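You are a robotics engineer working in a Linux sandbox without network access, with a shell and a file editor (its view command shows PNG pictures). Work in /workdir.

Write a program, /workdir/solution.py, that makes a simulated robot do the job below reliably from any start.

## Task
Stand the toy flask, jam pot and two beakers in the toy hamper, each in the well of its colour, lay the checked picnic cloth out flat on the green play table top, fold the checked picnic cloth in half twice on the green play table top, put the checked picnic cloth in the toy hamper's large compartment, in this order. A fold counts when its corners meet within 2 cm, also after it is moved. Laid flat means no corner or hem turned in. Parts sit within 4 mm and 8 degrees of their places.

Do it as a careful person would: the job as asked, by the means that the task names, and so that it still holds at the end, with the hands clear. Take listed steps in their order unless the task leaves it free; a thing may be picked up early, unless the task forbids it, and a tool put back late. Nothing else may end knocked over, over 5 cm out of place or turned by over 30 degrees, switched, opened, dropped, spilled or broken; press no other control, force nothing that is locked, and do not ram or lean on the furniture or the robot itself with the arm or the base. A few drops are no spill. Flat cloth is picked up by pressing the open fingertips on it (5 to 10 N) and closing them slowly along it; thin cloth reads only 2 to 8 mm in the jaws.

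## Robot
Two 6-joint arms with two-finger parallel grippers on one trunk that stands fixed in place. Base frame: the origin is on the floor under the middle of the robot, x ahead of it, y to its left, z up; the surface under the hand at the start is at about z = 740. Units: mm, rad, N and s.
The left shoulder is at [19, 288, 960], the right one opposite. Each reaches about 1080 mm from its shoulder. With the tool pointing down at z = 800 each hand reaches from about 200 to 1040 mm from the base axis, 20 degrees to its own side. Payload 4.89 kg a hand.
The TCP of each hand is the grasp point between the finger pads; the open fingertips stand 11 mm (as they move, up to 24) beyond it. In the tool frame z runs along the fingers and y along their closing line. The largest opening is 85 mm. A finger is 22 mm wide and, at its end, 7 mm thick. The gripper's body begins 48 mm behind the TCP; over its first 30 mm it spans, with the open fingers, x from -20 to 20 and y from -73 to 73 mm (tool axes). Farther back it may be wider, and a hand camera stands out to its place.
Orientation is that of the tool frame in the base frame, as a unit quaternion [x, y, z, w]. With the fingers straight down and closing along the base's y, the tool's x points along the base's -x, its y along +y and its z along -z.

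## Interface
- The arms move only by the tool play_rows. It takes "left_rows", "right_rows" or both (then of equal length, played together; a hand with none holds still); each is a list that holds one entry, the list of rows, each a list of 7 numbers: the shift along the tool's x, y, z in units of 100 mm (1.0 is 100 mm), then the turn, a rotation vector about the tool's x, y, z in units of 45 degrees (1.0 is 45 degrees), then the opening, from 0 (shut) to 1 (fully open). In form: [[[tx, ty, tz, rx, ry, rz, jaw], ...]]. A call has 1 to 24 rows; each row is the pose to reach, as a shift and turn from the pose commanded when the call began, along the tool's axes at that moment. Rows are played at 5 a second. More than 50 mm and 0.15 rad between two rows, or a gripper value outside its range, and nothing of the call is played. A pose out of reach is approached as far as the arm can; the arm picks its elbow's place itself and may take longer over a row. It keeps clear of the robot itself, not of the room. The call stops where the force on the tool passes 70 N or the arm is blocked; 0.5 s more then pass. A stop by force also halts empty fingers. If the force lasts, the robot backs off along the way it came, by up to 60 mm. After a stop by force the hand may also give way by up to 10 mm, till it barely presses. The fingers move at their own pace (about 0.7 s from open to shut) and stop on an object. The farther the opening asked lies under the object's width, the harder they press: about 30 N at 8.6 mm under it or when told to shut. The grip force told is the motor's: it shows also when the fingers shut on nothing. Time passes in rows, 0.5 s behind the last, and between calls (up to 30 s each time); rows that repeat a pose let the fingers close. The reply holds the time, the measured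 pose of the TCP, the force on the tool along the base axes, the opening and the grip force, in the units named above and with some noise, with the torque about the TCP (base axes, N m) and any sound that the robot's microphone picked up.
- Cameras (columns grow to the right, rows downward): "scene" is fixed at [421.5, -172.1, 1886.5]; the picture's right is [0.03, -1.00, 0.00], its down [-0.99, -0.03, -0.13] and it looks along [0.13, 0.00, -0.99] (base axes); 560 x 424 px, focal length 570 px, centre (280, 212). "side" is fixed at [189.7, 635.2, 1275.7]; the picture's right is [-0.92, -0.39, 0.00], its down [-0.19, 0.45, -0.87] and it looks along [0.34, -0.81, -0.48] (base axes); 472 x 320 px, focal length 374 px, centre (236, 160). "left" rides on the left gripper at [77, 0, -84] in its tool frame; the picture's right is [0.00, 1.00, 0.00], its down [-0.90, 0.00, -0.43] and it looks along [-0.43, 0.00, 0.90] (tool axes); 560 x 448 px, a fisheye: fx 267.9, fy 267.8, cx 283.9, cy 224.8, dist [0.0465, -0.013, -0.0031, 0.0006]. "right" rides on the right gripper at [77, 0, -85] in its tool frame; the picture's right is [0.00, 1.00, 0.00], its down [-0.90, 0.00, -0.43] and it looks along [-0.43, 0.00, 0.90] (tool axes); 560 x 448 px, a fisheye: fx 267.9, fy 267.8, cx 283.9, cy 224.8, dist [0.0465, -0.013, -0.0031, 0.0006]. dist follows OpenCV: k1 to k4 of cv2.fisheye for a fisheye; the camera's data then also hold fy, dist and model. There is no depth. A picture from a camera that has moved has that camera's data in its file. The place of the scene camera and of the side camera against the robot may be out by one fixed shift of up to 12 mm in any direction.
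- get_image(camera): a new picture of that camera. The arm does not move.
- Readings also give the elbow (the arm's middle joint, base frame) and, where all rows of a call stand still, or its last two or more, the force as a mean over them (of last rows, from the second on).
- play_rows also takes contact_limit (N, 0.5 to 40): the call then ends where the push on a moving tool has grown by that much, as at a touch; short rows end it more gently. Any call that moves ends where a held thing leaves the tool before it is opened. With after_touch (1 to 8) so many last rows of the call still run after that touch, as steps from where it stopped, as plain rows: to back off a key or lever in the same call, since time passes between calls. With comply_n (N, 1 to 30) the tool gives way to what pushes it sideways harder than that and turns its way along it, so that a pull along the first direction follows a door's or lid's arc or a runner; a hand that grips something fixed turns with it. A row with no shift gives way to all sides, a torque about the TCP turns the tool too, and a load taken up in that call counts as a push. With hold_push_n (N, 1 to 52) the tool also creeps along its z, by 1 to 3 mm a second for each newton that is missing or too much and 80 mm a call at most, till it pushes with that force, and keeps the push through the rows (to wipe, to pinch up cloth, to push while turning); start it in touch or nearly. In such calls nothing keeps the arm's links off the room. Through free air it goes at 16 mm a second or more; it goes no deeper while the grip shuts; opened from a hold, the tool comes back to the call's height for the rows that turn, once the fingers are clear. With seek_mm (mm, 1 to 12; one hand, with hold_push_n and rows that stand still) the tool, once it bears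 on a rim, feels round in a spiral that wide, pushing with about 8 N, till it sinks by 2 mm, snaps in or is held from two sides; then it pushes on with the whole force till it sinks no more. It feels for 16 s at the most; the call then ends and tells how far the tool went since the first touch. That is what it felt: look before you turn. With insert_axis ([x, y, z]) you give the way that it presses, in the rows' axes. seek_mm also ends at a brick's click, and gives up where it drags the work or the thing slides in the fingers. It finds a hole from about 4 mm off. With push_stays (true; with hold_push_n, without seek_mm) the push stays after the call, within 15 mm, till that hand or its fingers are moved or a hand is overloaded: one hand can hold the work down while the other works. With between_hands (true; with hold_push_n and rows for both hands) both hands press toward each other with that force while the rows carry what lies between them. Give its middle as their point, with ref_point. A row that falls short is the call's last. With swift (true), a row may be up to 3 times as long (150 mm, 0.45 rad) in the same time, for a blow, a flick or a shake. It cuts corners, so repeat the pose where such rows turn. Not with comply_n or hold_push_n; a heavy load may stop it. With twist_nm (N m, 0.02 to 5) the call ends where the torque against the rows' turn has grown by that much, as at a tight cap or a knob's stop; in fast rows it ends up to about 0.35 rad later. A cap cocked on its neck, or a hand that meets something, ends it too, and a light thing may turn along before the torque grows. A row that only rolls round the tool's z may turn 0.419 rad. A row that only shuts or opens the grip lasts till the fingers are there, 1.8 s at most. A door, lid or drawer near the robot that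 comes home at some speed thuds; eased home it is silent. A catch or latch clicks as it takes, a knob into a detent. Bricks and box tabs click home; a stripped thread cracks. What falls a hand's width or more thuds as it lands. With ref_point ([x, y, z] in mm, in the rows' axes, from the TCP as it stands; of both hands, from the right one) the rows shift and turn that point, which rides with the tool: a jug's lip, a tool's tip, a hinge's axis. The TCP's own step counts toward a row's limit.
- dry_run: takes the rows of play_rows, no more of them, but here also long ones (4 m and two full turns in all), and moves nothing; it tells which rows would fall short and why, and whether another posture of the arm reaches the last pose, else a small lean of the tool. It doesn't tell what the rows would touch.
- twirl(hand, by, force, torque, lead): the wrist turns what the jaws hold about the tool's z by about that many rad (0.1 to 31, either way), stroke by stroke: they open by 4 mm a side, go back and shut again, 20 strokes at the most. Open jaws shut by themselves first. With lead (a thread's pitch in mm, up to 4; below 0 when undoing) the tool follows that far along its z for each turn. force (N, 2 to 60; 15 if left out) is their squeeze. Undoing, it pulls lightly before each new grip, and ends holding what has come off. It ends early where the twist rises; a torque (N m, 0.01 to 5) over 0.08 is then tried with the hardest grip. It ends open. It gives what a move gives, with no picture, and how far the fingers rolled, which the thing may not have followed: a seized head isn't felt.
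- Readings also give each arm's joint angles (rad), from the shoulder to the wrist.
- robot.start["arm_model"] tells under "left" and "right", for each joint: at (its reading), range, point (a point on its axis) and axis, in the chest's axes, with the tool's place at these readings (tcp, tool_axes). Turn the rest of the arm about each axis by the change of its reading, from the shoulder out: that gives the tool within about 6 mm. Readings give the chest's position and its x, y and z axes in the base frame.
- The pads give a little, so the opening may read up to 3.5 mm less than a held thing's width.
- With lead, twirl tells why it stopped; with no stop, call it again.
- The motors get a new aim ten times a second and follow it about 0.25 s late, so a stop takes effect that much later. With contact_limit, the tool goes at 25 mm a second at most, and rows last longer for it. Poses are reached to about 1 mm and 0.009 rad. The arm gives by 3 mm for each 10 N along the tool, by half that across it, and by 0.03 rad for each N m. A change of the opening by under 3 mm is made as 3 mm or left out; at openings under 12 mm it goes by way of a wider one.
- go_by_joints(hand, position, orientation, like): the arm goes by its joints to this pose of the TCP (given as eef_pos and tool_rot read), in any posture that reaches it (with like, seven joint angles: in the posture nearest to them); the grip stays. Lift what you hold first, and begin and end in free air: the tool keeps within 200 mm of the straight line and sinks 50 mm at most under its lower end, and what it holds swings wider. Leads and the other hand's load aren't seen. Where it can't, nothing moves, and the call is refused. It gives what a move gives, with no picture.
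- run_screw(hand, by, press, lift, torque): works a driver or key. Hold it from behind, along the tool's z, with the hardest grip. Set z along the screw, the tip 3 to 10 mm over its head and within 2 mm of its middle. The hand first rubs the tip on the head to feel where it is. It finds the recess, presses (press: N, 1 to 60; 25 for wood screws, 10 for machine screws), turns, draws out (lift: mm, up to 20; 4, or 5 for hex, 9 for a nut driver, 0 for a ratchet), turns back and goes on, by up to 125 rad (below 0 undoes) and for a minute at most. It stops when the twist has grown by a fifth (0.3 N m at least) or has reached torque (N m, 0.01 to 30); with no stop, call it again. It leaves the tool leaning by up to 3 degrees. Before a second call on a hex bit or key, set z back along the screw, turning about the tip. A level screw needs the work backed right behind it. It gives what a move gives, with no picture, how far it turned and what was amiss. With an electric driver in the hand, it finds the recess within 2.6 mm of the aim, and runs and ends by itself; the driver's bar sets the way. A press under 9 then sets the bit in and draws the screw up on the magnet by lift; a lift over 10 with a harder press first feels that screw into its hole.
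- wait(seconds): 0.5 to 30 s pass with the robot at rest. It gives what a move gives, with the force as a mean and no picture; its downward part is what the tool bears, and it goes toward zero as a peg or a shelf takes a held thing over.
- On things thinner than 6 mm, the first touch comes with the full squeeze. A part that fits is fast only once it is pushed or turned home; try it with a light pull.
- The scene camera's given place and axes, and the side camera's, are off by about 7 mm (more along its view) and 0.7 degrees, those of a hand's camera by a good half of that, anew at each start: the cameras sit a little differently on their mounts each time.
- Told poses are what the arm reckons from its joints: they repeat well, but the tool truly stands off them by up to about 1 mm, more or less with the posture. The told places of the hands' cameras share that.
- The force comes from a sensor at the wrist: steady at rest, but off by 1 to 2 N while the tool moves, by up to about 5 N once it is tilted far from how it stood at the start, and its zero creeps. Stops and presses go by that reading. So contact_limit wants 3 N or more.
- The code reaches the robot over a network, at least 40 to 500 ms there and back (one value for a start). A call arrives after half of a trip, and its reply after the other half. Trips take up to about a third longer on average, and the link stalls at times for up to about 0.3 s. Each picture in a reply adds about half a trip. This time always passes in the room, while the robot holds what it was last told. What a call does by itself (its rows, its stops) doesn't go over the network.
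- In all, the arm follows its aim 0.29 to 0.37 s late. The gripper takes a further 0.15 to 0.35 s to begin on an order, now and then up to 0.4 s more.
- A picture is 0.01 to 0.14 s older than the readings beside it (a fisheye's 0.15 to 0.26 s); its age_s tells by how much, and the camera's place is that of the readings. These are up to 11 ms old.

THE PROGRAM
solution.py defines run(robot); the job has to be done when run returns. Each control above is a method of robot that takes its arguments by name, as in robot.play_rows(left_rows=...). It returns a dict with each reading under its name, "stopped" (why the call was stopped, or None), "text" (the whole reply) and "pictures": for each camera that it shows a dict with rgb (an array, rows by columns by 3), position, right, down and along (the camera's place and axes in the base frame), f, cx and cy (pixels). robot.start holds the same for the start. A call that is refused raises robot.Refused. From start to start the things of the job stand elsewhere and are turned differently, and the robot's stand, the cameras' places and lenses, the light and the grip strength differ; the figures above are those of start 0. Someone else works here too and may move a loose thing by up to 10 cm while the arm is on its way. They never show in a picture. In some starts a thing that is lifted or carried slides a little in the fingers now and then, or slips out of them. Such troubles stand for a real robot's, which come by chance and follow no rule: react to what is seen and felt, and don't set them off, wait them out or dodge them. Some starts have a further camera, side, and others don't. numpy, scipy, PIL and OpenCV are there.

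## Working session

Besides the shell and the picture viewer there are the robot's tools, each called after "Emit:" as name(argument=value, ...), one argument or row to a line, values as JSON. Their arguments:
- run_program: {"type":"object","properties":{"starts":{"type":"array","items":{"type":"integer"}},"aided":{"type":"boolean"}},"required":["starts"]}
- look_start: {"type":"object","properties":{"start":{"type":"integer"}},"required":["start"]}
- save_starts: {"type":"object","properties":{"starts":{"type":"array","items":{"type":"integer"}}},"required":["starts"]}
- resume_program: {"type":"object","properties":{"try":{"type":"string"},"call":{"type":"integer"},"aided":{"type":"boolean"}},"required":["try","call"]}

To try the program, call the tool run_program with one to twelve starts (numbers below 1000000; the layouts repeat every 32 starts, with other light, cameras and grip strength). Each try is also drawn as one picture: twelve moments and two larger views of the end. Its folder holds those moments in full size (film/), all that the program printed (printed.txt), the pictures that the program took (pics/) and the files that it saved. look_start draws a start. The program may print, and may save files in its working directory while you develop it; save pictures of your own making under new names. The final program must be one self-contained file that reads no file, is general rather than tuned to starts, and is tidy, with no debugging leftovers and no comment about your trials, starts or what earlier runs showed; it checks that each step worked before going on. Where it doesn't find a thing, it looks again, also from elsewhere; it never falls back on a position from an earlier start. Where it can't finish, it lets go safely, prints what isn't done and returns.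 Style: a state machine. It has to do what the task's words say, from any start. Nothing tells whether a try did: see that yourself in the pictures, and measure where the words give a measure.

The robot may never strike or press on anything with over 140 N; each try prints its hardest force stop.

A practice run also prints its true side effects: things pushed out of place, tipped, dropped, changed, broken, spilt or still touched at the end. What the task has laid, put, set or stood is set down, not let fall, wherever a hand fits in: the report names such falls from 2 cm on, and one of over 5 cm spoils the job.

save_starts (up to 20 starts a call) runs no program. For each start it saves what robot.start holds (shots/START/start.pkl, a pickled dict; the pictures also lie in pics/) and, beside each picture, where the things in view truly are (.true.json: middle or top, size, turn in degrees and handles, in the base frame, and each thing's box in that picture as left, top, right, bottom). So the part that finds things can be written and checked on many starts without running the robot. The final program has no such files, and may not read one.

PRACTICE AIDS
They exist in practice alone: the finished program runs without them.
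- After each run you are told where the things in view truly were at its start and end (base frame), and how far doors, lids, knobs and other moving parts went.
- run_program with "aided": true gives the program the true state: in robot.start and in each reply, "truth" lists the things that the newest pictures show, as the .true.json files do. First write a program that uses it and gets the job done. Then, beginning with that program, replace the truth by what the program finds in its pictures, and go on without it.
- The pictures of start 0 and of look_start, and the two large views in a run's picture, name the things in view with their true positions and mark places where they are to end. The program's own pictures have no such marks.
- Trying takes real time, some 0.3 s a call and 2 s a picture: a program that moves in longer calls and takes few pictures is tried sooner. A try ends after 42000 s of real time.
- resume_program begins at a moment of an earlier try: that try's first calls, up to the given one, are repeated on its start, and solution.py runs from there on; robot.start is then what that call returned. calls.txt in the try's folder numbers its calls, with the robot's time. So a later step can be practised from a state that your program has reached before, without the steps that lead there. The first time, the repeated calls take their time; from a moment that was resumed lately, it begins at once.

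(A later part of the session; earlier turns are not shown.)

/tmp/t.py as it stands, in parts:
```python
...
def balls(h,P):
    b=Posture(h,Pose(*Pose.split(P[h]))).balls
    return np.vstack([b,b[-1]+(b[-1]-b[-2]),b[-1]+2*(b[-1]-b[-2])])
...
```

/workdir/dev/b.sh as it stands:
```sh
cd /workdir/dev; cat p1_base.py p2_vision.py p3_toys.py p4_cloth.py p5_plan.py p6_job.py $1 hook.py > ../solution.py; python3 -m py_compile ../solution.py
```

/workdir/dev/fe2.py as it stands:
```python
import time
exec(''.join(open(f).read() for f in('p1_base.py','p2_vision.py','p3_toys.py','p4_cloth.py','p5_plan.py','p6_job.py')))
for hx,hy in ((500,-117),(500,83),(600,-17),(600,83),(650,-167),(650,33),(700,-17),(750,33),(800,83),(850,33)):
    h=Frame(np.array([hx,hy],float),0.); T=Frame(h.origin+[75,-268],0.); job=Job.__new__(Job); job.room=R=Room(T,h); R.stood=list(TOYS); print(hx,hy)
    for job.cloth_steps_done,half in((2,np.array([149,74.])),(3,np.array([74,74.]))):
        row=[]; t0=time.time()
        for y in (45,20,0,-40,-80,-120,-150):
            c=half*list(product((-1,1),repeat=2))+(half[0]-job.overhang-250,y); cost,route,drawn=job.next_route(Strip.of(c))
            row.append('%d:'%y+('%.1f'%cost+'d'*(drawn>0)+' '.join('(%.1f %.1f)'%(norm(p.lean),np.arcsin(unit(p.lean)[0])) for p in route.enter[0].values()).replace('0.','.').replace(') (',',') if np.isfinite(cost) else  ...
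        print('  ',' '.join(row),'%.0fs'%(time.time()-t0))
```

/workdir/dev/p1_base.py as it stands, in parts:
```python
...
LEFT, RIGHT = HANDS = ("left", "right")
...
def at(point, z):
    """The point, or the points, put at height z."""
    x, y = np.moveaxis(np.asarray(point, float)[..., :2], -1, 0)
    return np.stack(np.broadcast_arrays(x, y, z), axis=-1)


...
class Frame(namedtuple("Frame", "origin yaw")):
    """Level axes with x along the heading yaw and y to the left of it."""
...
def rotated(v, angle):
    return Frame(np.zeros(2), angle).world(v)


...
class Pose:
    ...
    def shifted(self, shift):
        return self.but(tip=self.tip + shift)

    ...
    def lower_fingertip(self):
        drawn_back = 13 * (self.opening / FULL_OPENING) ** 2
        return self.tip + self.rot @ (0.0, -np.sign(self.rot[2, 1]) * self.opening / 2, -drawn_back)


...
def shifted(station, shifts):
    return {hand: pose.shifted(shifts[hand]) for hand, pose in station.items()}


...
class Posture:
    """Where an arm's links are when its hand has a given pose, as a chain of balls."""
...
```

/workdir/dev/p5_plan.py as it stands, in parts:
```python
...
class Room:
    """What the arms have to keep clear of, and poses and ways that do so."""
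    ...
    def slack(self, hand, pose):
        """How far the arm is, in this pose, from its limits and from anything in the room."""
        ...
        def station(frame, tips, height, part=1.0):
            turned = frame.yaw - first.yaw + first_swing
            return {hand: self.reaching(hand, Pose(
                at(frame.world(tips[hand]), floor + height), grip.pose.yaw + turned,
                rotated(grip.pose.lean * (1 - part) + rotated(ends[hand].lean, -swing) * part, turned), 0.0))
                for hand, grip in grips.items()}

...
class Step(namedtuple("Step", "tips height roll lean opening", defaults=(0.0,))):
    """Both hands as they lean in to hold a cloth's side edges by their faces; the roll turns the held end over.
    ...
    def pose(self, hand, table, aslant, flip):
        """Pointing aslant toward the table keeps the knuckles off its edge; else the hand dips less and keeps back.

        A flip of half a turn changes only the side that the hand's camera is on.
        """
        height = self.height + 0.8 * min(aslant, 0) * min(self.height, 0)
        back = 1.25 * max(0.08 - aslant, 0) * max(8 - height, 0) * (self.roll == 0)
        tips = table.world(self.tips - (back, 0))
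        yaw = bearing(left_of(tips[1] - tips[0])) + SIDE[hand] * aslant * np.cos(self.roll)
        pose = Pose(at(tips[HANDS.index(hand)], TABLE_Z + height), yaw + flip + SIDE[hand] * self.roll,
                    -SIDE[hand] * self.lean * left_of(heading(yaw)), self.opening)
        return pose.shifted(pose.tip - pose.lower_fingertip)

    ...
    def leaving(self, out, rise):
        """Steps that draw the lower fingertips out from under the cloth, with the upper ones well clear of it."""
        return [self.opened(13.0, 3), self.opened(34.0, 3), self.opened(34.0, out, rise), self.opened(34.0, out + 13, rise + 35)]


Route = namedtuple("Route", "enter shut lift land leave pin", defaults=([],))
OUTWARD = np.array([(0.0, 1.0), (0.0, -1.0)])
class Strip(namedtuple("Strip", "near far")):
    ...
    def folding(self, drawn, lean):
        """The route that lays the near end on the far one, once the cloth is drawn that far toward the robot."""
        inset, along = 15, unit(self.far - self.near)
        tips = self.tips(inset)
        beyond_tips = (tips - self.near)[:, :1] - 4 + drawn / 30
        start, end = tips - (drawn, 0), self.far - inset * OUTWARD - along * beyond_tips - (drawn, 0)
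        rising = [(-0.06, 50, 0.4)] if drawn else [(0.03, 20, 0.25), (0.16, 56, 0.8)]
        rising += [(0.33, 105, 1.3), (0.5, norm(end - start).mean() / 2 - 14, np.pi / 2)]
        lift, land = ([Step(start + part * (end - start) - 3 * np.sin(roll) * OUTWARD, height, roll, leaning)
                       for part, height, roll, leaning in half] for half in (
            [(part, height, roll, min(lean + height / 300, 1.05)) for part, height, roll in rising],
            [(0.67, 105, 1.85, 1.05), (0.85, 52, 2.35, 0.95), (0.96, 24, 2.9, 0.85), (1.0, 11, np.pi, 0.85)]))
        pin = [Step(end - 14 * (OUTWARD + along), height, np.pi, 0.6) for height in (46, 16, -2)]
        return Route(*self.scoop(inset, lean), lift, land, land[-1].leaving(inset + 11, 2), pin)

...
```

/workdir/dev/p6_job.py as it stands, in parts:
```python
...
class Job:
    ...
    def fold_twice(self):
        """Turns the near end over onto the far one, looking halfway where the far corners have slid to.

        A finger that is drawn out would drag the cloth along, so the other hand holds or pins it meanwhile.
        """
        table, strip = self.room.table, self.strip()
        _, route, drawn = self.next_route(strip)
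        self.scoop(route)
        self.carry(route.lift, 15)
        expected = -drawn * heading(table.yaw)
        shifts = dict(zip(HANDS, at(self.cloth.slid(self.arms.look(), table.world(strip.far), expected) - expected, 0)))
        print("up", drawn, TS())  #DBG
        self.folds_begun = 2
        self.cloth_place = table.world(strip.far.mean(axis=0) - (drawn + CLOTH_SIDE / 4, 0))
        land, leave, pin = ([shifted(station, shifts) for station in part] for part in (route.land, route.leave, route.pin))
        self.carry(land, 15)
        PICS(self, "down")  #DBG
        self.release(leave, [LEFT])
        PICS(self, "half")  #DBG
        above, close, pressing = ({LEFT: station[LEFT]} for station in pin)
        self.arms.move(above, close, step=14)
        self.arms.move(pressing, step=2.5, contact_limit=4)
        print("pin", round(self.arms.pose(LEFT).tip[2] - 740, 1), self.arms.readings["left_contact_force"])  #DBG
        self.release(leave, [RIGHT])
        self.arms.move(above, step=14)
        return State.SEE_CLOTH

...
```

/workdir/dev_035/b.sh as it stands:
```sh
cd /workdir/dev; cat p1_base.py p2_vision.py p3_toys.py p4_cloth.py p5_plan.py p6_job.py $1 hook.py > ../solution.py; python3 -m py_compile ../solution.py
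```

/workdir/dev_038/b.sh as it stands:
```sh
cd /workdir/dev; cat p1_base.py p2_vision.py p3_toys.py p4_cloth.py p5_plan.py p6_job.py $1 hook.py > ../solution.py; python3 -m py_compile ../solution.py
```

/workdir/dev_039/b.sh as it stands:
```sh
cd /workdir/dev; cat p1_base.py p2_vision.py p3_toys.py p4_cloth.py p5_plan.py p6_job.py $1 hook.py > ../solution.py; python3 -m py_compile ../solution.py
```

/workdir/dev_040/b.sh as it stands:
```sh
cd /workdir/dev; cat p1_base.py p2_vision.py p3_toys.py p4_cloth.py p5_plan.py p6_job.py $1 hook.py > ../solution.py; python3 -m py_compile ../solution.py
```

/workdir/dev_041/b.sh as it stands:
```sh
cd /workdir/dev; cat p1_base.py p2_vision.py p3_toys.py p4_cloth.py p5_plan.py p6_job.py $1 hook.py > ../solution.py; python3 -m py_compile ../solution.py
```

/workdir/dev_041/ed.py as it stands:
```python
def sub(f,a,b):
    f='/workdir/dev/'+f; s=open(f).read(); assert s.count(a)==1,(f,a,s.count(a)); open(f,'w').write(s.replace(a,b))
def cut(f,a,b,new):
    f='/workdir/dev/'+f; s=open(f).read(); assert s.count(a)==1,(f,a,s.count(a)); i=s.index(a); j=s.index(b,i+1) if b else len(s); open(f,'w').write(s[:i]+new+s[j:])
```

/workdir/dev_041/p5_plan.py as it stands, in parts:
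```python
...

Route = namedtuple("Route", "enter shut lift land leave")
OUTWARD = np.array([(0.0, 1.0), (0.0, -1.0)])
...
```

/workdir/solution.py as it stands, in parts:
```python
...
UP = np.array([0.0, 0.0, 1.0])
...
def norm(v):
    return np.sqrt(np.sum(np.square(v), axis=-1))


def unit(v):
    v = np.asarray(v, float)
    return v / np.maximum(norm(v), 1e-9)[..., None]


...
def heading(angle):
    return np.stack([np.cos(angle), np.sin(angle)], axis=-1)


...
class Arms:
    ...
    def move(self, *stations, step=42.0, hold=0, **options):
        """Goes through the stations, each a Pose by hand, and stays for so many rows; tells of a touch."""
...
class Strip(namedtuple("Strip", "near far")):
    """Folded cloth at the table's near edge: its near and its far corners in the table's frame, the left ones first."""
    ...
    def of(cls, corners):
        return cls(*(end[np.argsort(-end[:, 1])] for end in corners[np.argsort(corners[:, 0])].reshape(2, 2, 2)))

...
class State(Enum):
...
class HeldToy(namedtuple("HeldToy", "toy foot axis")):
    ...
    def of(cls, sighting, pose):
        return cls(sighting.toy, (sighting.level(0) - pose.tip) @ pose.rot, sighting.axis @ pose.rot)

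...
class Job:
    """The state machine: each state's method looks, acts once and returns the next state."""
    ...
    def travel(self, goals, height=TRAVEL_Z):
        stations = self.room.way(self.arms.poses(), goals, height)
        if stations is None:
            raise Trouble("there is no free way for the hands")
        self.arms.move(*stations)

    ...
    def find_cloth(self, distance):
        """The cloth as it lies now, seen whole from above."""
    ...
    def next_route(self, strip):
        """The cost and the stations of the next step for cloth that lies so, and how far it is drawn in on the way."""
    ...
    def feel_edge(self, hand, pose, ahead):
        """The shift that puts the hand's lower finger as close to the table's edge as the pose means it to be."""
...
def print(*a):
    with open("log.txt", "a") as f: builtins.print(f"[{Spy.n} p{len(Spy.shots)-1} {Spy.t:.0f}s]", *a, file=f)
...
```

```bash
cd /workdir/dev; cat > ed9.py <<'E'
from ed import *
sub('p5_plan.py','SIDE[hand] * aslant * np.cos(self.roll)','SIDE[hand] * aslant * max(np.cos(self.roll), -1.0 * (aslant > 0))')
sub('p5_plan.py','"enter shut lift land leave pin", defaults=([],))','"enter shut lift land leave")')
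sub('p5_plan.py','''        pin = [Step(end - 14 * (OUTWARD + along), height, np.pi, 0.6) for height in (46, 16, -2)]
''','')
sub('p5_plan.py','land[-1].leaving(inset + 11, 2), pin)','land[-1].leaving(inset + 11, 2))')
sub('p6_job.py','land, leave, pin = ([shifted(station, shifts) for station in part] for part in (route.land, route.leave, route.pin))','land, leave = ([shifted(station, shifts) for station in part] for part in (route.land, route.leave))')
sub('p6_job.py','above, close, pressing = ({LEFT: station[LEFT]} for station in pin)','above, close, pressing = ({LEFT: land[-1][LEFT].shifted(at(rotated((-14, -14), table.yaw), rise))} for rise in (35, 5, -13))')
E
python3 ed9.py; python3 fe2.py
```

```text
500 -117
   45:0.7(.7 .2,1.1 .2) 20:0.7(.6 .2,1.1 .2) 0:0.7(.6 .2,1.1 .2) -40:0.6(.6 .2,1.1 .2) -80:0.9(.7 .2,.9 .3) -120:1.1(.7 .2,.8 .2) -150:1.4(.7 .2,.7 .2) 5s
   45:0.5(.6 .2,1.1 .2) 20:0.5(.6 .2,1.1 .2) 0:0.5(.6 .2,1.1 .2) -40:0.5(.6 .2,1.1 .2) -80:0.7(.7 .2,.9 .3) -120:0.7(.7 .2,.8 .2) -150:0.9(.7 .2,.7 .2) 2s
500 83
   45:1.4(.7 .2,.8 -.5) 20:1.3(.8 .2,.8 -.5) 0:1.1(.9 .2,.8 -.5) -40:1.4(.7 .2,.8 -.5) -80:2.1d(.7 .2,.8 -.5) -120:- -150:- 6s
   45:1.1(.8 .1,.8 -.5) 20:0.8(1.0 .2,.8 -.5) 0:0.8(1.0 .2,.8 -.5) -40:1.1(.7 .2,.8 -.5) -80:1.2(.7 .2,.8 -.5) -120:- -150:- 2s
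600 -17
   45:0.7(.7 .1,1.1 .2) 20:0.4(1.0 .3,1.1 .2) 0:0.3(1.0 .3,1.1 .2) -40:0.4(1.0 .3,1.1 .2) -80:1.0(.9 .3,.9 .3) -120:1.2(.8 .2,.8 .2) -150:1.4(.8 .2,.7 .2) 5s
   45:0.1(1.0 .2,1.1 .2) 20:0.1(1.0 .2,1.1 .2) 0:0.2(.9 .2,1.1 .2) -40:0.2(1.0 .3,1.1 .2) -80:0.6(.9 .3,.9 .3) -120:0.7(.8 .2,.8 .2) -150:0.8(.8 .2,.7 .2) 1s
600 83
   45:1.0(.7 .1,.9 .1) 20:0.7(1.0 .3,.9 .1) 0:0.6(1.1 .3,.9 .1) -40:0.6(1.1 .3,.9 .2) -80:1.0(1.0 .3,.8 .2) -120:1.4(1.0 .3,.6 .2) -150:- 4s
   45:0.4(1.1 .2,.8 .1) 20:0.4(1.1 .2,.8 .1) 0:0.4(1.1 .2,.8 .1) -40:0.3(1.0 .2,.9 .2) -80:0.6(.9 .2,.8 .2) -120:0.8(.9 .2,.6 .2) -150:- 1s
650 -167
   45:0.9d(.7 .0,1.1 .2) 20:1.1d(.7 .1,1.1 .2) 0:0.7(.9 .3,1.1 .2) -40:0.9d(.8 .3,1.1 .2) -80:1.5d(.7 .2,.9 .3) -120:- -150:- 17s
   45:0.1(1.0 .2,1.1 .2) 20:0.2(1.0 .3,1.1 .2) 0:0.3(.9 .3,1.1 .2) -40:0.4(.8 .3,1.1 .2) -80:0.7(.7 .2,.9 .3) -120:0.8(.7 .2,.8 .2) -150:0.9(.7 .2,.7 .2) 1s
650 33
   45:0.8(.7 .0,1.1 .2) 20:0.6(.8 .1,1.1 .2) 0:0.3(1.0 .3,1.1 .2) -40:0.5(1.1 .3,1.1 .3) -80:0.9(1.0 .3,.9 .3) -120:1.3(.9 .2,.6 .2) -150:1.7d(1.0 .3,.6 .3) 5s
   45:0.0(1.1 .2,1.1 .2) 20:0.0(1.1 .2,1.1 .2) 0:0.1(1.0 .2,1.1 .2) -40:0.2(1.0 .2,1.1 .3) -80:0.5(.9 .2,.9 .3) -120:0.8(.9 .2,.7 .3) -150:1.0(.8 .2,.6 .3) 1s
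700 -17
   45:0.7(.7 .0,1.1 .2) 20:0.8d(.8 .1,1.1 .2) 0:0.4(.9 .1,1.1 .2) -40:0.5(1.0 .2,1.1 .3) -80:1.1(.9 .2,.9 .3) -120:1.5d(.9 .2,.7 .3) -150:1.9d(1.0 .3,.6 .3) 9s
   45:0.0(1.1 .2,1.1 .2) 20:0.1(1.0 .2,1.1 .2) 0:0.1(1.0 .2,1.1 .2) -40:0.2(1.0 .2,1.1 .3) -80:0.5(1.0 .3,.9 .3) -120:0.8(.9 .2,.7 .3) -150:1.0(.8 .2,.6 .3) 1s
750 33
   45:1.0d(.7 .0,1.1 .2) 20:1.0d(.8 .0,1.0 .2) 0:0.6(1.0 .3,1.0 .2) -40:0.7(1.1 .2,.9 .2) -80:1.2(1.0 .2,.8 .3) -120:1.6d(1.0 .2,.6 .3) -150:- 10s
   45:0.0(1.1 .2,1.1 .2) 20:0.1(1.1 .2,1.0 .2) 0:0.1(1.1 .2,1.0 .2) -40:0.2(1.1 .2,.9 .2) -80:0.6(1.0 .2,.8 .3) -120:0.8(1.0 .2,.6 .3) -150:- 1s
800 83
   45:1.4d(.7 .0,1.0 .3) 20:1.3d(.8 .0,.9 .1) 0:0.9(1.0 .3,.9 .1) -40:0.9(1.1 .2,.8 .2) -80:1.3(1.1 .2,.6 .2) -120:- -150:- 12s
   45:0.2(1.1 .2,1.0 .3) 20:0.3(1.1 .2,.9 .3) 0:0.3(1.1 .2,.8 .2) -40:0.4(1.1 .2,.8 .2) -80:0.6(1.1 .2,.6 .2) -120:- -150:- 1s
850 33
   45:- 20:- 0:1.1d(1.0 .3,.9 .2) -40:1.1d(1.1 .2,.8 .2) -80:- -120:- -150:- 25s
   45:0.1(1.1 .2,1.1 .3) 20:0.2(1.1 .2,.9 .2) 0:0.2(1.1 .2,.9 .2) -40:0.4(1.1 .2,.8 .2) -80:0.6(1.1 .2,.7 .3) -120:- -150:- 1s
```

```bash
cd /workdir/dev; cat > x13.py <<'E'

def _test(self):
    room, arms = self.room, self.arms
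    self.cloth = cloth = self.find_cloth(440)
    self.cloth_steps_done = 2
    half = np.array([149, 74.]); c = half * list(product((-1, 1), repeat=2)) + (half[0] - 18.5 - 250, 0)
    cost, route, _ = self.next_route(Strip.of(c))
    ahead = at(heading(room.table.yaw), 0)
    above, beside = (shifted(station, dict.fromkeys(HANDS, -6 * ahead)) for station in route.enter[:2])
    print("slant", [(round(float(norm(p.lean)), 1), round(float(np.arcsin(unit(p.lean) @ ahead[:2])), 2), round(float(p.yaw), 1)) for p in above.values()])
    self.travel(above)
    print("down", arms.move(beside, step=6, contact_limit=5))
    for hand in HANDS:
        base = route.enter[1][hand]; d0 = base.lower_fingertip[2] - 740
        for depth in (-10, -20, -28, -38):
            pose = base.shifted((depth - d0) * UP)
            arms.move({hand: pose.shifted(-5 * ahead)}, step=6)
            print("depth", depth, "of %.0f" % d0)
            self.feel_edge(hand, pose, ahead)
            arms.move({hand: pose.shifted(-5 * ahead)}, step=6)
    arms.move(above, step=8)
    return State.DONE
Job.stand_toys = _test
E
sh b.sh x13.py
```

```text
(no output)
```

Emit:
run_program(
  starts=[2,24,0,14],
  aided=true,
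)

```text
start 2: the program ran to its end; ended at 154 s after 85 calls; force stops 0; side effects: none; picture: runs/042_start2/film.png
truly, at the start (base frame, mm): toy flask middle [683.0, -126.0, 781.0], turned 132.0 degrees; toy beaker middle [592.0, -89.0, 765.0], turned 163.0 degrees; toy beaker middle [381.0, -66.0, 765.0], turned 7.0 degrees; toy jam pot middle [479.0, -95.0, 764.0], turned 16.0 degrees; checked picnic cloth middle [496.0, -244.0, 761.0], its own corners [[431.0, -256.0, 741.0], [406.0, -186.0, 741.0], [459.0, -204.0, 774.0], [534.0, -340.0, 741.0]], 20% lying open; green play table top top [575.0, -185.0, 740.0], turned 90.0 degrees; toy hamper's large compartment top [531.0, 83.0, 744.0], turned 90.0 degrees; toy hamper middle [500.0, 83.0, 755.0], turned -90.0 degrees
truly, at the end (base frame, mm): toy flask middle [683.0, -126.0, 781.0], turned 132.0 degrees; toy beaker middle [592.0, -89.0, 765.0], turned 163.0 degrees; toy beaker middle [381.0, -66.0, 765.0], turned 7.0 degrees; toy jam pot middle [479.0, -95.0, 764.0], turned 16.0 degrees; checked picnic cloth middle [496.0, -244.0, 761.0], its own corners [[431.0, -256.0, 741.0], [406.0, -186.0, 741.0], [459.0, -204.0, 774.0], [534.0, -340.0, 741.0]], 20% lying open; green play table top top [575.0, -185.0, 740.0], turned 90.0 degrees; toy hamper's large compartment top [531.0, 83.0, 744.0], turned 90.0 degrees; small yellow t-shirt middle [426.0, 570.0, 762.0], its own corners (two of the hem, then the upper outer ends) [[376.0, 547.0, 743.0], [431.0, 576.0, 742.0], [459.0, 508.0, 741.0], [383.0, 685.0, 741.0]], the middle of its top edge [472.0, 605.0, 742.0], 22% lying open; toy hamper middle [500.0, 83.0, 755.0], turned -90.0 degrees

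start 24: the program ran to its end; ended at 91 s after 48 calls; force stops 0; side effects: none; picture: runs/042_start24/film.png
truly, at the start (base frame, mm): toy flask middle [355.0, -280.0, 781.0], turned -99.0 degrees; toy beaker middle [560.0, -306.0, 765.0], turned -76.0 degrees; toy beaker middle [471.0, -333.0, 765.0], turned -63.0 degrees; toy jam pot middle [665.0, -337.0, 764.0], turned 173.0 degrees; checked picnic cloth middle [465.0, -483.0, 762.0], its own corners [[388.0, -485.0, 741.0], [413.0, -385.0, 741.0], [447.0, -454.0, 755.0], [470.0, -566.0, 741.0]], 21% lying open; green play table top top [575.0, -385.0, 740.0], turned 90.0 degrees; toy hamper's large compartment top [532.0, -117.0, 744.0], turned 90.0 degrees; toy hamper middle [500.0, -117.0, 755.0], turned -90.0 degrees
truly, at the end (base frame, mm): toy flask middle [355.0, -280.0, 781.0], turned -99.0 degrees; toy beaker middle [560.0, -306.0, 765.0], turned -76.0 degrees; toy beaker middle [471.0, -333.0, 765.0], turned -63.0 degrees; toy jam pot middle [665.0, -337.0, 764.0], turned 173.0 degrees; checked picnic cloth middle [465.0, -483.0, 762.0], its own corners [[388.0, -485.0, 741.0], [413.0, -385.0, 741.0], [447.0, -454.0, 755.0], [470.0, -566.0, 741.0]], 21% lying open; green play table top top [575.0, -385.0, 740.0], turned 90.0 degrees; toy hamper's large compartment top [532.0, -117.0, 744.0], turned 90.0 degrees; small yellow t-shirt middle [427.0, 370.0, 762.0], its own corners (two of the hem, then the upper outer ends) [[376.0, 347.0, 743.0], [431.0, 376.0, 742.0], [459.0, 308.0, 741.0], [383.0, 485.0, 741.0]], the middle of its top edge [472.0, 405.0, 742.0], 22% lying open; toy hamper middle [500.0, -117.0, 755.0], turned -90.0 degrees; folded teal t-shirt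 middle [400.0, 775.0, 771.0], turned -89.0 degrees; folded purple t-shirt middle [410.0, 780.0, 750.0], turned -91.0 degrees

start 0: the program ran to its end; ended at 342 s after 129 calls; force stops 0; side effects: none; picture: runs/042_start0/film.png
truly, at the start (base frame, mm): toy flask middle [512.0, -102.0, 781.0], turned -81.0 degrees; toy beaker middle [659.0, -127.0, 765.0], turned -69.0 degrees; toy beaker middle [632.0, -62.0, 765.0], turned 62.0 degrees; toy jam pot middle [704.0, -64.0, 764.0], turned 19.0 degrees; checked picnic cloth middle [604.0, -351.0, 759.0], its own corners [[525.0, -363.0, 743.0], [530.0, -272.0, 741.0], [571.0, -286.0, 742.0], [663.0, -477.0, 743.0]], 23% lying open; green play table top top [675.0, -185.0, 740.0], turned 90.0 degrees; toy hamper's large compartment top [631.0, 83.0, 744.0], turned 90.0 degrees; toy hamper middle [600.0, 83.0, 755.0], turned -90.0 degrees
truly, at the end (base frame, mm): toy flask middle [512.0, -102.0, 781.0], turned -81.0 degrees; toy beaker middle [659.0, -127.0, 765.0], turned -69.0 degrees; toy beaker middle [632.0, -62.0, 765.0], turned 62.0 degrees; toy jam pot middle [704.0, -64.0, 764.0], turned 19.0 degrees; checked picnic cloth middle [604.0, -351.0, 759.0], its own corners [[525.0, -363.0, 743.0], [530.0, -272.0, 741.0], [571.0, -286.0, 742.0], [663.0, -477.0, 743.0]], 23% lying open; green play table top top [675.0, -185.0, 740.0], turned 90.0 degrees; toy hamper's large compartment top [631.0, 83.0, 744.0], turned 90.0 degrees; small yellow t-shirt middle [527.0, 570.0, 762.0], its own corners (two of the hem, then the upper outer ends) [[476.0, 547.0, 743.0], [531.0, 576.0, 742.0], [559.0, 508.0, 741.0], [483.0, 685.0, 741.0]], the middle of its top edge [572.0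, 605.0, 742.0], 22% lying open; toy hamper middle [600.0, 83.0, 755.0], turned -90.0 degrees

start 14: the program ran to its end; ended at 84 s after 48 calls; force stops 0; side effects: none; picture: runs/042_start14/film.png
truly, at the start (base frame, mm): toy flask middle [778.0, -351.0, 781.0], turned -124.0 degrees; toy beaker middle [708.0, -382.0, 765.0], turned 151.0 degrees; toy beaker middle [571.0, -341.0, 765.0], turned -112.0 degrees; toy jam pot middle [662.0, -319.0, 764.0], turned -85.0 degrees; checked picnic cloth middle [654.0, -569.0, 761.0], its own corners [[583.0, -607.0, 741.0], [551.0, -518.0, 741.0], [624.0, -523.0, 744.0], [755.0, -648.0, 743.0]], 27% lying open; green play table top top [725.0, -435.0, 740.0], turned 90.0 degrees; toy hamper's large compartment top [682.0, -167.0, 744.0], turned 90.0 degrees; toy hamper middle [650.0, -167.0, 755.0], turned -90.0 degrees
truly, at the end (base frame, mm): toy flask middle [778.0, -351.0, 781.0], turned -124.0 degrees; toy beaker middle [708.0, -382.0, 765.0], turned 151.0 degrees; toy beaker middle [571.0, -341.0, 765.0], turned -112.0 degrees; toy jam pot middle [662.0, -319.0, 764.0], turned -85.0 degrees; checked picnic cloth middle [654.0, -569.0, 761.0], its own corners [[583.0, -607.0, 741.0], [551.0, -518.0, 741.0], [624.0, -523.0, 744.0], [755.0, -648.0, 743.0]], 27% lying open; green play table top top [725.0, -435.0, 740.0], turned 90.0 degrees; toy hamper's large compartment top [682.0, -167.0, 744.0], turned 90.0 degrees; small yellow t-shirt middle [577.0, 320.0, 762.0], its own corners (two of the hem, then the upper outer ends) [[526.0, 297.0, 743.0], [581.0, 326.0, 742.0], [609.0, 258.0, 741.0], [533.0, 435.0, 741.0]], the middle of its top edge [622.0, 355.0, 742.0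], 22% lying open; toy hamper middle [650.0, -167.0, 755.0], turned -90.0 degrees; folded teal t-shirt middle [550.0, 726.0, 771.0], turned -89.0 degrees; folded purple t-shirt middle [560.0, 730.0, 750.0], turned -91.0 degrees
```

```bash
cd /workdir/runs; for s in 2 24 0 14; do echo "-- $s"; grep -v "^\[.*hamper\|calib" 042_start$s/log.txt | cut -c1-170 | tail -24; done
```

```text
-- 2
[68 p22 124s] SEE 431,-256,1 406,-186,1 459,-204,34 534,-340,1 open 0.2 top 56 share 0.22 True [165. 153. 165. 153.] unev 64.5
[68 p22 124s] slant [(1.0, 0.2, -2.9), (0.8, -0.45, 0.5)]
[68 p22 124s] While trying to stand the toys in their wells: there is no free way for the hands
[69 p22 127s] == STAND_TOYS
[71 p23 129s] SEE 431,-256,1 406,-186,1 459,-204,34 534,-340,1 open 0.2 top 56 share 0.22 True [164. 153. 164. 153.] unev 62.8
[71 p23 129s] slant [(1.0, 0.2, -2.9), (0.8, -0.45, 0.5)]
[71 p23 129s] While trying to stand the toys in their wells: there is no free way for the hands
[72 p23 132s] == STAND_TOYS
[74 p24 134s] SEE 431,-256,1 406,-186,1 459,-204,34 534,-340,1 open 0.2 top 56 share 0.22 True [165. 153. 165. 153.] unev 63.5
[74 p24 134s] slant [(1.0, 0.2, -2.9), (0.8, -0.45, 0.5)]
[74 p24 134s] While trying to stand the toys in their wells: there is no free way for the hands
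[75 p24 137s] == STAND_TOYS
[77 p25 139s] SEE 431,-256,1 406,-186,1 459,-204,34 534,-340,1 open 0.2 top 56 share 0.22 True [164. 153. 164. 153.] unev 62.6
[77 p25 139s] slant [(1.0, 0.2, -2.9), (0.8, -0.45, 0.5)]
[77 p25 139s] While trying to stand the toys in their wells: there is no free way for the hands
[78 p25 142s] == STAND_TOYS
[80 p26 144s] SEE 431,-256,1 406,-186,1 459,-204,34 534,-340,1 open 0.2 top 56 share 0.22 True [164. 154. 164. 154.] unev 62.9
[80 p26 144s] slant [(1.0, 0.2, -2.9), (0.8, -0.45, 0.5)]
[80 p26 144s] While trying to stand the toys in their wells: there is no free way for the hands
[81 p26 147s] == STAND_TOYS
[83 p27 149s] SEE 431,-256,1 406,-186,1 459,-204,34 534,-340,1 open 0.2 top 56 share 0.22 True [165. 153. 165. 153.] unev 63.0
[83 p27 149s] slant [(1.0, 0.2, -2.9), (0.8, -0.45, 0.5)]
[83 p27 149s] While trying to stand the toys in their wells: there is no free way for the hands
[85 p27 154s] real 160
-- 24
[0 p-1 0s] == SURVEY
[6 p2 12s] cal 12 [ 0.5 -0.7  6.4] [-0.1 -0.2 -0.1] [ 498.5 -117.7] -0.16 rms 0.14
[8 p3 16s] == STAND_TOYS
[10 p4 18s] SEE 388,-485,1 413,-385,1 447,-454,15 470,-566,1 open 0.21 top 66 share 0.23 True [158. 154. 143. 140.] unev 30.1
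[10 p4 18s] slant [(0.8, 0.2, -2.9), (1.1, 0.2, -0.2)]
[13 p4 29s] down False
[14 p4 30s] depth -10 of -25
[15 p4 33s] felt left False x 330.7 off 5.4 [-4.1, -1.4, -1.1]
[18 p4 37s] depth -20 of -25
[19 p4 40s] felt left True x 330.7 off 5.4 [-2.0, -0.5, -1.8]
[22 p4 44s] depth -28 of -25
[23 p4 47s] felt left False x 331.7 off 6.4 [-1.1, -0.4, -1.7]
[26 p4 50s] depth -38 of -25
[27 p4 53s] felt left False x 331.9 off 6.6 [-1.3, -0.5, -1.5]
[30 p4 57s] depth -10 of -24
[31 p4 60s] felt right True x 328.1 off 5.2 [-0.6, 0.1, -1.6]
[34 p4 63s] depth -20 of -24
[35 p4 66s] felt right True x 328.1 off 5.3 [-0.5, 0.0, -0.6]
[38 p4 70s] depth -28 of -24
[39 p4 73s] felt right False x 329.3 off 6.4 [-0.2, 0.4, -0.6]
[42 p4 76s] depth -38 of -24
[43 p4 80s] felt right False x 329.7 off 6.8 [0.1, 0.0, -1.0]
[48 p4 91s] real 80
-- 0
[108 p23 286s] == STAND_TOYS
[110 p24 288s] SEE 525,-363,3 530,-272,1 571,-286,2 663,-477,3 open 0.23 top 59 share 0.24 True [158. 205. 158. 205.] unev 93.3
[110 p24 288s] slant [(1.1, 0.35, 0.4), (0.9, 0.1, -0.1)]
[112 p24 296s]   ! 48.5 59.9 ['the left forearm leant on something, up to 70 N', 'stopped in row 3 (left hand): the arm was blocked (forearm on something outside); the co
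[112 p24 296s] While trying to stand the toys in their wells: stopped in row 3 (left hand): the arm was blocked (forearm on something outside); the commanded pose is now 
[113 p24 300s] == STAND_TOYS
[115 p25 302s] SEE 525,-363,3 530,-272,1 571,-286,2 663,-477,3 open 0.23 top 59 share 0.24 True [158. 204. 158. 204.] unev 90.6
[115 p25 302s] slant [(1.1, 0.35, 0.4), (0.9, 0.1, -0.1)]
[117 p25 309s]   ! 48.5 59.9 ['the left forearm leant on something, up to 96 N', 'stopped in row 3 (left hand): the arm was blocked (forearm on something outside); the co
[117 p25 309s] While trying to stand the toys in their wells: stopped in row 3 (left hand): the arm was blocked (forearm on something outside); the commanded pose is now 
[118 p25 314s] == STAND_TOYS
[120 p26 316s] SEE 525,-363,3 530,-272,1 571,-286,2 663,-477,3 open 0.23 top 59 share 0.24 True [158. 205. 158. 205.] unev 91.3
[120 p26 316s] slant [(1.1, 0.35, 0.4), (0.9, 0.1, -0.1)]
[121 p26 321s]   ! 48.5 59.9 ['the left forearm leant on something, up to 4 N']
[122 p26 323s]   ! 48.5 59.9 ['the left forearm leant on something, up to 96 N', 'stopped in row 3 (left hand): the arm was blocked (forearm on something outside); the co
[122 p26 323s] While trying to stand the toys in their wells: stopped in row 3 (left hand): the arm was blocked (forearm on something outside); the commanded pose is now 
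[123 p26 328s] == STAND_TOYS
[125 p27 330s] SEE 525,-363,3 530,-272,1 571,-286,2 663,-477,3 open 0.23 top 59 share 0.24 True [158. 204. 158. 204.] unev 88.7
[125 p27 330s] slant [(1.1, 0.35, 0.4), (0.9, 0.1, -0.1)]
[126 p27 335s]   ! 48.5 59.9 ['the left forearm leant on something, up to 39 N']
[127 p27 336s]   ! 48.5 59.9 ['the left forearm leant on something, up to 70 N', 'stopped in row 3 (left hand): the arm was blocked (forearm on something outside); the co
[127 p27 336s] While trying to stand the toys in their wells: stopped in row 3 (left hand): the arm was blocked (forearm on something outside); the commanded pose is now 
[128 p27 341s]   ! 85.1 85.1 ['the left forearm leant on something, up to 11 N']
[129 p27 342s] real 320
-- 14
[0 p-1 0s] == SURVEY
[6 p2 12s] cal 12 [-2.7 -0.5  5.1] [-0.3  0.1  0.1] [ 649.1 -165.4] 0.2 rms 0.16
[8 p3 16s] == STAND_TOYS
[10 p4 18s] SEE 583,-607,1 551,-518,1 624,-523,4 755,-648,3 open 0.27 top 59 share 0.29 True [235. 153. 235. 153.] unev 48.4
[10 p4 18s] slant [(0.9, 0.35, -2.8), (1.1, 0.2, -0.2)]
[13 p4 29s] down False
[14 p4 31s] depth -10 of -28
[15 p4 33s] felt left True x 483.6 off 0.5 [-3.5, 1.3, -1.7]
[18 p4 36s] depth -20 of -28
[19 p4 39s] felt left True x 483.7 off 0.6 [-3.6, 0.9, -0.9]
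[22 p4 42s] depth -28 of -28
[23 p4 45s] felt left True x 486.7 off 3.5 [-3.7, 0.1, -1.2]
[26 p4 48s] depth -38 of -28
[27 p4 51s] felt left False x 490.0 off 6.9 [-3.0, 1.0, -1.1]
[30 p4 54s] depth -10 of -24
[31 p4 56s] felt right True x 478.4 off 0.6 [0.7, -1.1, 0.7]
[34 p4 59s] depth -20 of -24
[35 p4 62s] felt right True x 478.2 off 0.4 [-0.7, -1.3, 1.0]
[38 p4 64s] depth -28 of -24
[39 p4 67s] felt right True x 480.7 off 2.8 [0.3, -0.4, 0.4]
[42 p4 70s] depth -38 of -24
[43 p4 73s] felt right True x 483.3 off 5.5 [-0.1, -0.4, 0.4]
[48 p4 84s] real 76
```

```bash
cd /workdir/runs; grep -n "leant\|blocked" 042_start0/log.txt | head -3 | cut -c1-400; head -12 042_start0/log.txt | cut -c1-200; ls 042_start0 042_start0/film; sed -n 8,16p 042_start0/calls.txt | cut -c1-200; cd ../dev; cat > fe3.py <<'E'
import time,sys
exec(''.join(open(f).read() for f in('p1_base.py','p2_vision.py','p3_toys.py','p4_cloth.py','p5_plan.py','p6_job.py')))
np.set_printoptions(precision=0,suppress=True,linewidth=200)
hx,hy=600,83
h=Frame(np.array([hx,hy],float),0.); T=Frame(h.origin+[75,-268],0.); R=Room(T,h)
half=np.array([149,74.])
c=half*list(product((-1,1),repeat=2))+(half[0]-18.5-250,0); s=Strip.of(c)
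r=s.folding(0,1.1)
for st in r.enter[:2]:
    p=st.pose(LEFT,T,.35,0.); P=Posture(LEFT,p); print(p.tip,R.slack(LEFT,p))
    for i in range(10,21): print('  ',i,P.balls[i],P.RADII[i], round(float(np.hypot(max(P.balls[i][2]-740,0),max(425-P.balls[i][0],0))-P.RADII[i])))
E
python3 fe3.py
```

```text
6:[12 p4 25s]   ! 48.5 60.3 ['the left forearm leant on something, up to 71 N', 'stopped in row 3 (left hand): the arm was blocked (forearm on something outside); the commanded pose is now th']
7:[12 p4 25s] While trying to stand the toys in their wells: stopped in row 3 (left hand): the arm was blocked (forearm on something outside); the commanded pose is now the measured one
8:[13 p4 30s]   ! 85.1 85.1 ['the left forearm leant on something, up to 22 N']
[0 p-1 0s] == SURVEY
[6 p2 12s] cal 12 [-2.7 -3.7 -1.9] [-0.2 -0.   0.1] [599.2  82.7] -0.03 rms 0.1
[8 p3 16s] == STAND_TOYS
[10 p4 18s] SEE 525,-363,3 530,-272,1 571,-286,2 663,-477,3 open 0.23 top 59 share 0.24 True [156. 205. 156. 205.] unev 91.7
[10 p4 18s] slant [(1.1, 0.35, 0.3), (0.9, 0.1, -0.1)]
[12 p4 25s]   ! 48.5 60.3 ['the left forearm leant on something, up to 71 N', 'stopped in row 3 (left hand): the arm was blocked (forearm on something outside); the commanded pose is now th']
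[12 p4 25s] While trying to stand the toys in their wells: stopped in row 3 (left hand): the arm was blocked (forearm on something outside); the commanded pose is now the measured one
[13 p4 30s]   ! 85.1 85.1 ['the left forearm leant on something, up to 22 N']
[13 p4 30s] == STAND_TOYS
[15 p5 32s] SEE 525,-363,3 530,-272,1 571,-286,2 663,-477,3 open 0.23 top 59 share 0.24 True [158. 206. 158. 206.] unev 91.8
[15 p5 32s] slant [(1.1, 0.35, 0.4), (0.9, 0.1, -0.1)]
[17 p5 39s]   ! 48.5 60.3 ['the left forearm leant on something, up to 96 N', 'stopped in row 3 (left hand): the arm was blocked (forearm on something outside); the commanded pose is now th']
042_start0:
calls.txt
film
film.png
log.txt
pics
printed.txt
shots.pkl
solution.py

042_start0/film:
00_0s.png
01_24s.png
02_43s.png
03_65s.png
04_84s.png
05_104s.png
06_133s.png
07_164s.png
08_205s.png
09_245s.png
10_294s.png
11_342s.png
8 16.7 s get_image
9 18.5 s play_rows
10 18.6 s get_image
11 23.7 s play_rows
12 24.9 s play_rows
13 29.5 s play_rows
14 31.5 s play_rows
15 31.6 s get_image
16 36.7 s play_rows
[ 417. -114.  773.] 28.44971213304065
   10 [353.  62. 869.] 46.0 101
   11 [336. 109. 894.] 52.0 126
   12 [312. 123. 853.] 50.0 109
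   13 [288. 136. 811.] 52.0 102
   14 [321. 195. 811.] 50.0 76
   15 [354. 253. 811.] 56.0 44
   16 [356. 252. 909.] 48.0 134
   17 [ 359.  250. 1007.] 46.0 229
   18 [ 361.  249. 1105.] 50.0 320
   19 [ 363.  248. 1203.] 66.0 401
   20 [ 297.  131. 1203.] 100.0 380
[ 417. -114.  736.] 18.533282432865064
   10 [353.  62. 831.] 46.0 70
   11 [336. 109. 856.] 52.0 94
   12 [312. 123. 815.] 50.0 86
   13 [288. 136. 773.] 52.0 89
   14 [321. 195. 773.] 50.0 59
   15 [354. 253. 773.] 56.0 22
   16 [362. 249. 871.] 48.0 97
   17 [369. 244. 969.] 46.0 189
   18 [ 377.  240. 1066.] 50.0 280
   19 [ 384.  236. 1164.] 66.0 360
   20 [ 318.  119. 1164.] 100.0 337
```

View /workdir/runs/042_start0/film.png

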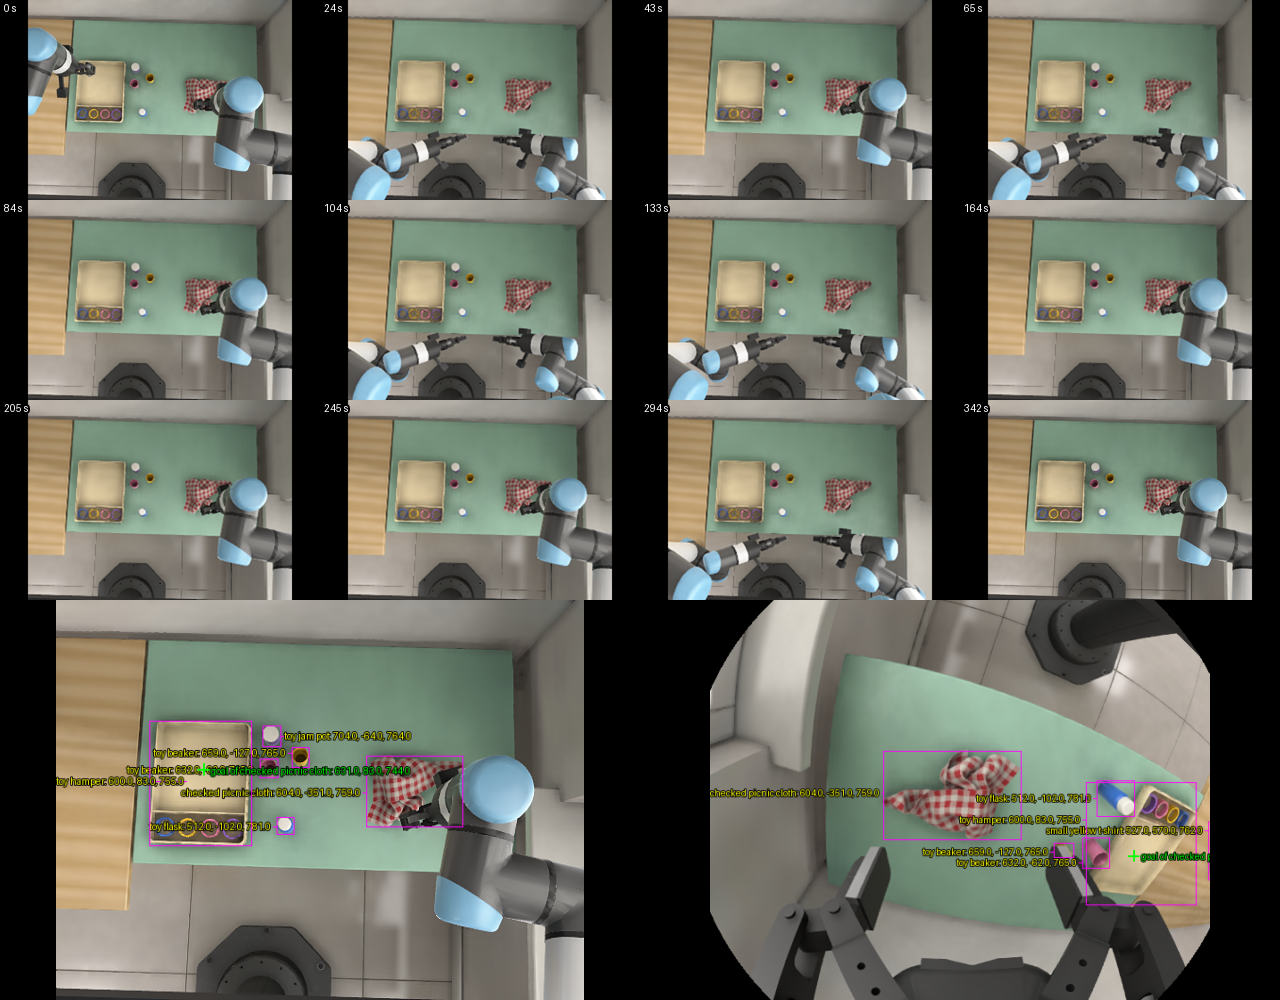

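```bash
cd /workdir/dev; cat ld.py | head -40; cat p2_vision.py | sed -n 1,134p
```

```text
# loaders for saved runs
from vs import *
np.set_printoptions(precision=1,suppress=True,linewidth=200,legacy="1.25")
def toolpose(s,v,cam='right'):
    st=pickle.load(open(f'/workdir/shots/{s}/start.pkl','rb')); p=st['pictures'][cam]
    ax=lambda p:np.column_stack([p[n] for n in('right','down','along')])
    R0=Rotation.from_quat(st[cam+'_tool_rot']).as_matrix(); M=R0.T@ax(p); m=R0.T@(np.array(p['position'])-st[cam+'_eef_pos'])
    R=ax(v.picture)@M.T; return v.picture['position']-R@m,R
TN=('toy flask','toy beaker','toy jam pot')

# ---------------------------------------------------------------------------------------- pictures

TABLE_CHROMA = np.array([-0.20, -0.14])
OWN_FINGERS = np.array([(0, 448), (70, 328), (125, 322), (165, 266), (206, 266), (206, 335), (188, 355), (215, 392),
                        (353, 392), (380, 355), (362, 335), (362, 266), (403, 266), (443, 322), (498, 328), (560, 440),
                        (560, 448)], np.int32)


def pick(layer, pixels, blend=cv2.INTER_LINEAR):
    """The layer's values at a row or a grid of pixels."""
    if not pixels.size:
        return np.zeros(pixels.shape[:-1] + layer.shape[2:])
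    values = cv2.remap(np.asarray(layer, np.float32), pixels.reshape(len(pixels), -1, 2).astype(np.float32), None, blend)
    return values.reshape(pixels.shape[:-1] + layer.shape[2:])


class View:
    """One picture with its camera. Colours are judged against the table's green, which shows the cast."""

    def __init__(self, picture, mount_error):
        self.picture = picture
        self.fisheye = picture.get("model") == "fisheye"
        self.focal = np.array([picture["f"], picture.get("fy", picture["f"])])
        self.middle = np.array([picture["cx"], picture["cy"]]) - 0.5
        self.remount(mount_error)
        self.rgb = np.asarray(picture["rgb"], np.float32)
        self.log = np.log(cv2.GaussianBlur(self.rgb, (0, 0), 0.7) + 4)
        red, blue = self.log[..., 0] - self.log[..., 1], self.log[..., 2] - self.log[..., 1]
        self.green = (red + blue < -0.17) & (red < -0.02) & (blue < -0.02)
        cast = [np.median(c[self.green]) for c in (red, blue)] - TABLE_CHROMA if self.green.sum() > 2000 else (0, 0)
        self.red, self.blue = red - np.float32(cast[0]), blue - np.float32(cast[1])
        self.white = ramp(self.red + self.blue, -0.22, -0.12) * ramp(-np.hypot(self.red, self.blue), -0.36, -0.24)
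        self.clear = np.ones(red.shape, np.float32)
        if self.fisheye:
            self.clear = cv2.circle(0 * self.clear, tuple(int(c) for c in self.middle), 290, 1, -1)
            cv2.fillPoly(self.clear, [OWN_FINGERS], 0)

    def remount(self, error):
        """Corrects the camera's told place by a shift and a turn in its own axes."""
        axes = np.column_stack([self.picture[name] for name in ("right", "down", "along")])
        self.position = np.asarray(self.picture["position"]) + axes @ error[:3]
        self.axes = axes @ turn(error[3:])

    def bend(self, angle):
        return np.polyval([*self.picture["dist"][::-1], 1.0], angle ** 2)

    def project(self, points):
        seen = (np.asarray(points, float) - self.position) @ self.axes
        if not self.fisheye:
            return self.middle + self.focal * seen[..., :2] / np.maximum(seen[..., 2:], 1.0)
        angle = np.arctan2(norm(seen[..., :2]), seen[..., 2])
        return self.middle + self.focal * unit(seen[..., :2]) * (angle * self.bend(np.minimum(angle, 1.4)))[..., None]

    def on_level(self, pixels, z):
        """The points at height z that the pixels show."""
        flat = (np.asarray(pixels, float) - self.middle) / self.focal
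        if self.fisheye:
            angle = norm(flat)
            for _ in range(6):
                angle = norm(flat) / self.bend(angle)
            flat = unit(flat) * np.tan(np.minimum(angle, 1.5))[..., None]
        rays = at(flat, 1.0) @ self.axes.T
        return self.position + rays * ((z - self.position[2]) / np.minimum(rays[..., 2:], -1e-3))

    def sample(self, layers, points):
        """The values of the picture's layers at a grid of points."""
        pixels = self.project(points)
        return [pick(layer, pixels) for layer in layers]

    def colour(self, name):
        """How surely, from 0 to 1, each pixel has the named colour."""
        red, blue = self.red, self.blue
        if name == "blue":
            return ramp(blue - red, 0.25, 0.55) * ramp(-red, 0.05, 0.15) * ramp(blue, 0.0, 0.15)
        if name == "yellow":
            return ramp(-blue, 0.33, 0.55) * ramp(red, -0.08, 0.0)
        if name == "purple":
            return ramp(blue, 0.1, 0.3) * ramp(red, -0.02, 0.06) * ramp(blue - red, 0.0, 0.08)
        if name == "straw":
            return ramp(red, -0.08, -0.02) * ramp(red, 0.35, 0.25) * ramp(-blue, 0.07, 0.14) * ramp(-blue, 0.6, 0.45)
        if name == "pink":
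            return ramp(red, 0.05, 0.25) * ramp(blue - 0.22 * red, -0.02, 0.04) * ramp(red - blue, -0.04, 0.04)
        return ramp(red, 0.25, 0.45) * ramp(0.22 * red - np.abs(blue), -0.02, 0.04)


class Map:
    """A grid of points on a level; rows run along the frame's x and columns along its y."""

    def __init__(self, frame, half, pitch, z=TABLE_Z):
        self.frame, self.half, self.pitch = frame, np.asarray(half, float), pitch
        x, y = (np.arange(-h, h + pitch / 2, pitch) for h in self.half)
        self.points = at(frame.world(np.stack(np.meshgrid(x, y, indexing="ij"), axis=-1)), z)

    def world(self, cells):
        return self.frame.world(np.asarray(cells, float) * self.pitch - self.half)

    def cells(self, points):
        return (self.frame.local(points) + self.half) / self.pitch


def find_rectangle(votes, grid, half, turns):
    """The frame of the rectangle of that size that gathers the most votes on the grid, or None."""
    size = tuple(int(2 * length / grid.pitch) | 1 for length in half[::-1])
    middle = tuple((np.array(votes.shape[::-1]) - 1) / 2)
    best = (0.2, None)
    for degrees in turns:
        turned = cv2.warpAffine(votes, cv2.getRotationMatrix2D(middle, -degrees, 1), votes.shape[::-1])
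        scores = cv2.GaussianBlur(cv2.blur(turned, size, borderType=cv2.BORDER_CONSTANT), (0, 0), 1.5)
        _, score, _, cell = cv2.minMaxLoc(scores)
        if score > best[0]:
            frame = Frame(grid.world(middle[::-1]), grid.frame.yaw + np.radians(degrees))
            best = (score, Frame(frame.world((np.array(cell) - middle)[::-1] * grid.pitch), frame.yaw))
    return best[1]


def find_table(views):
    """The frame in the middle of the green table top, or None."""
    grid = Map(Frame(np.array([750.0, 0.0]), 0.0), (750, 1100), 5.0)
    green, clear = np.max([view.sample([view.green * view.clear, view.clear], grid.points) for view in views], axis=0)
    return find_rectangle(2 * green - clear, grid, TABLE_HALF, np.arange(-30, 31, 1.0))


def find_near_edge(view, table):
    """The table's frame, set so that its near edge is where the view shows it."""
    grid = Map(Frame(table.world((-TABLE_HALF[0], table.local(view.position)[1])), table.yaw), (18, 240), 1.0)
    green, clear = view.sample([view.green, view.clear], grid.points)
    crisp = np.flatnonzero((green[:5].max(axis=0) < 0.5) & (green[-5:].min(axis=0) > 0.5) & (clear.min(axis=0) > 0.5))
    if len(crisp) < 100 or np.ptp(crisp) < 200:
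        return table
    edge = grid.world(np.column_stack([np.sum(1 - green[:, crisp], axis=0) - 0.5, crisp]))
    along, point = cv2.fitLine(edge.astype(np.float32), cv2.DIST_HUBER, 0, 0.01, 0.01).reshape(2, 2).astype(float)
    seen = Frame(point, table.yaw + wrap(2 * (bearing(along) - table.yaw) - np.pi) / 2)
    return Frame(seen.world((TABLE_HALF[0], -table.local(point)[1])), seen.yaw)
```

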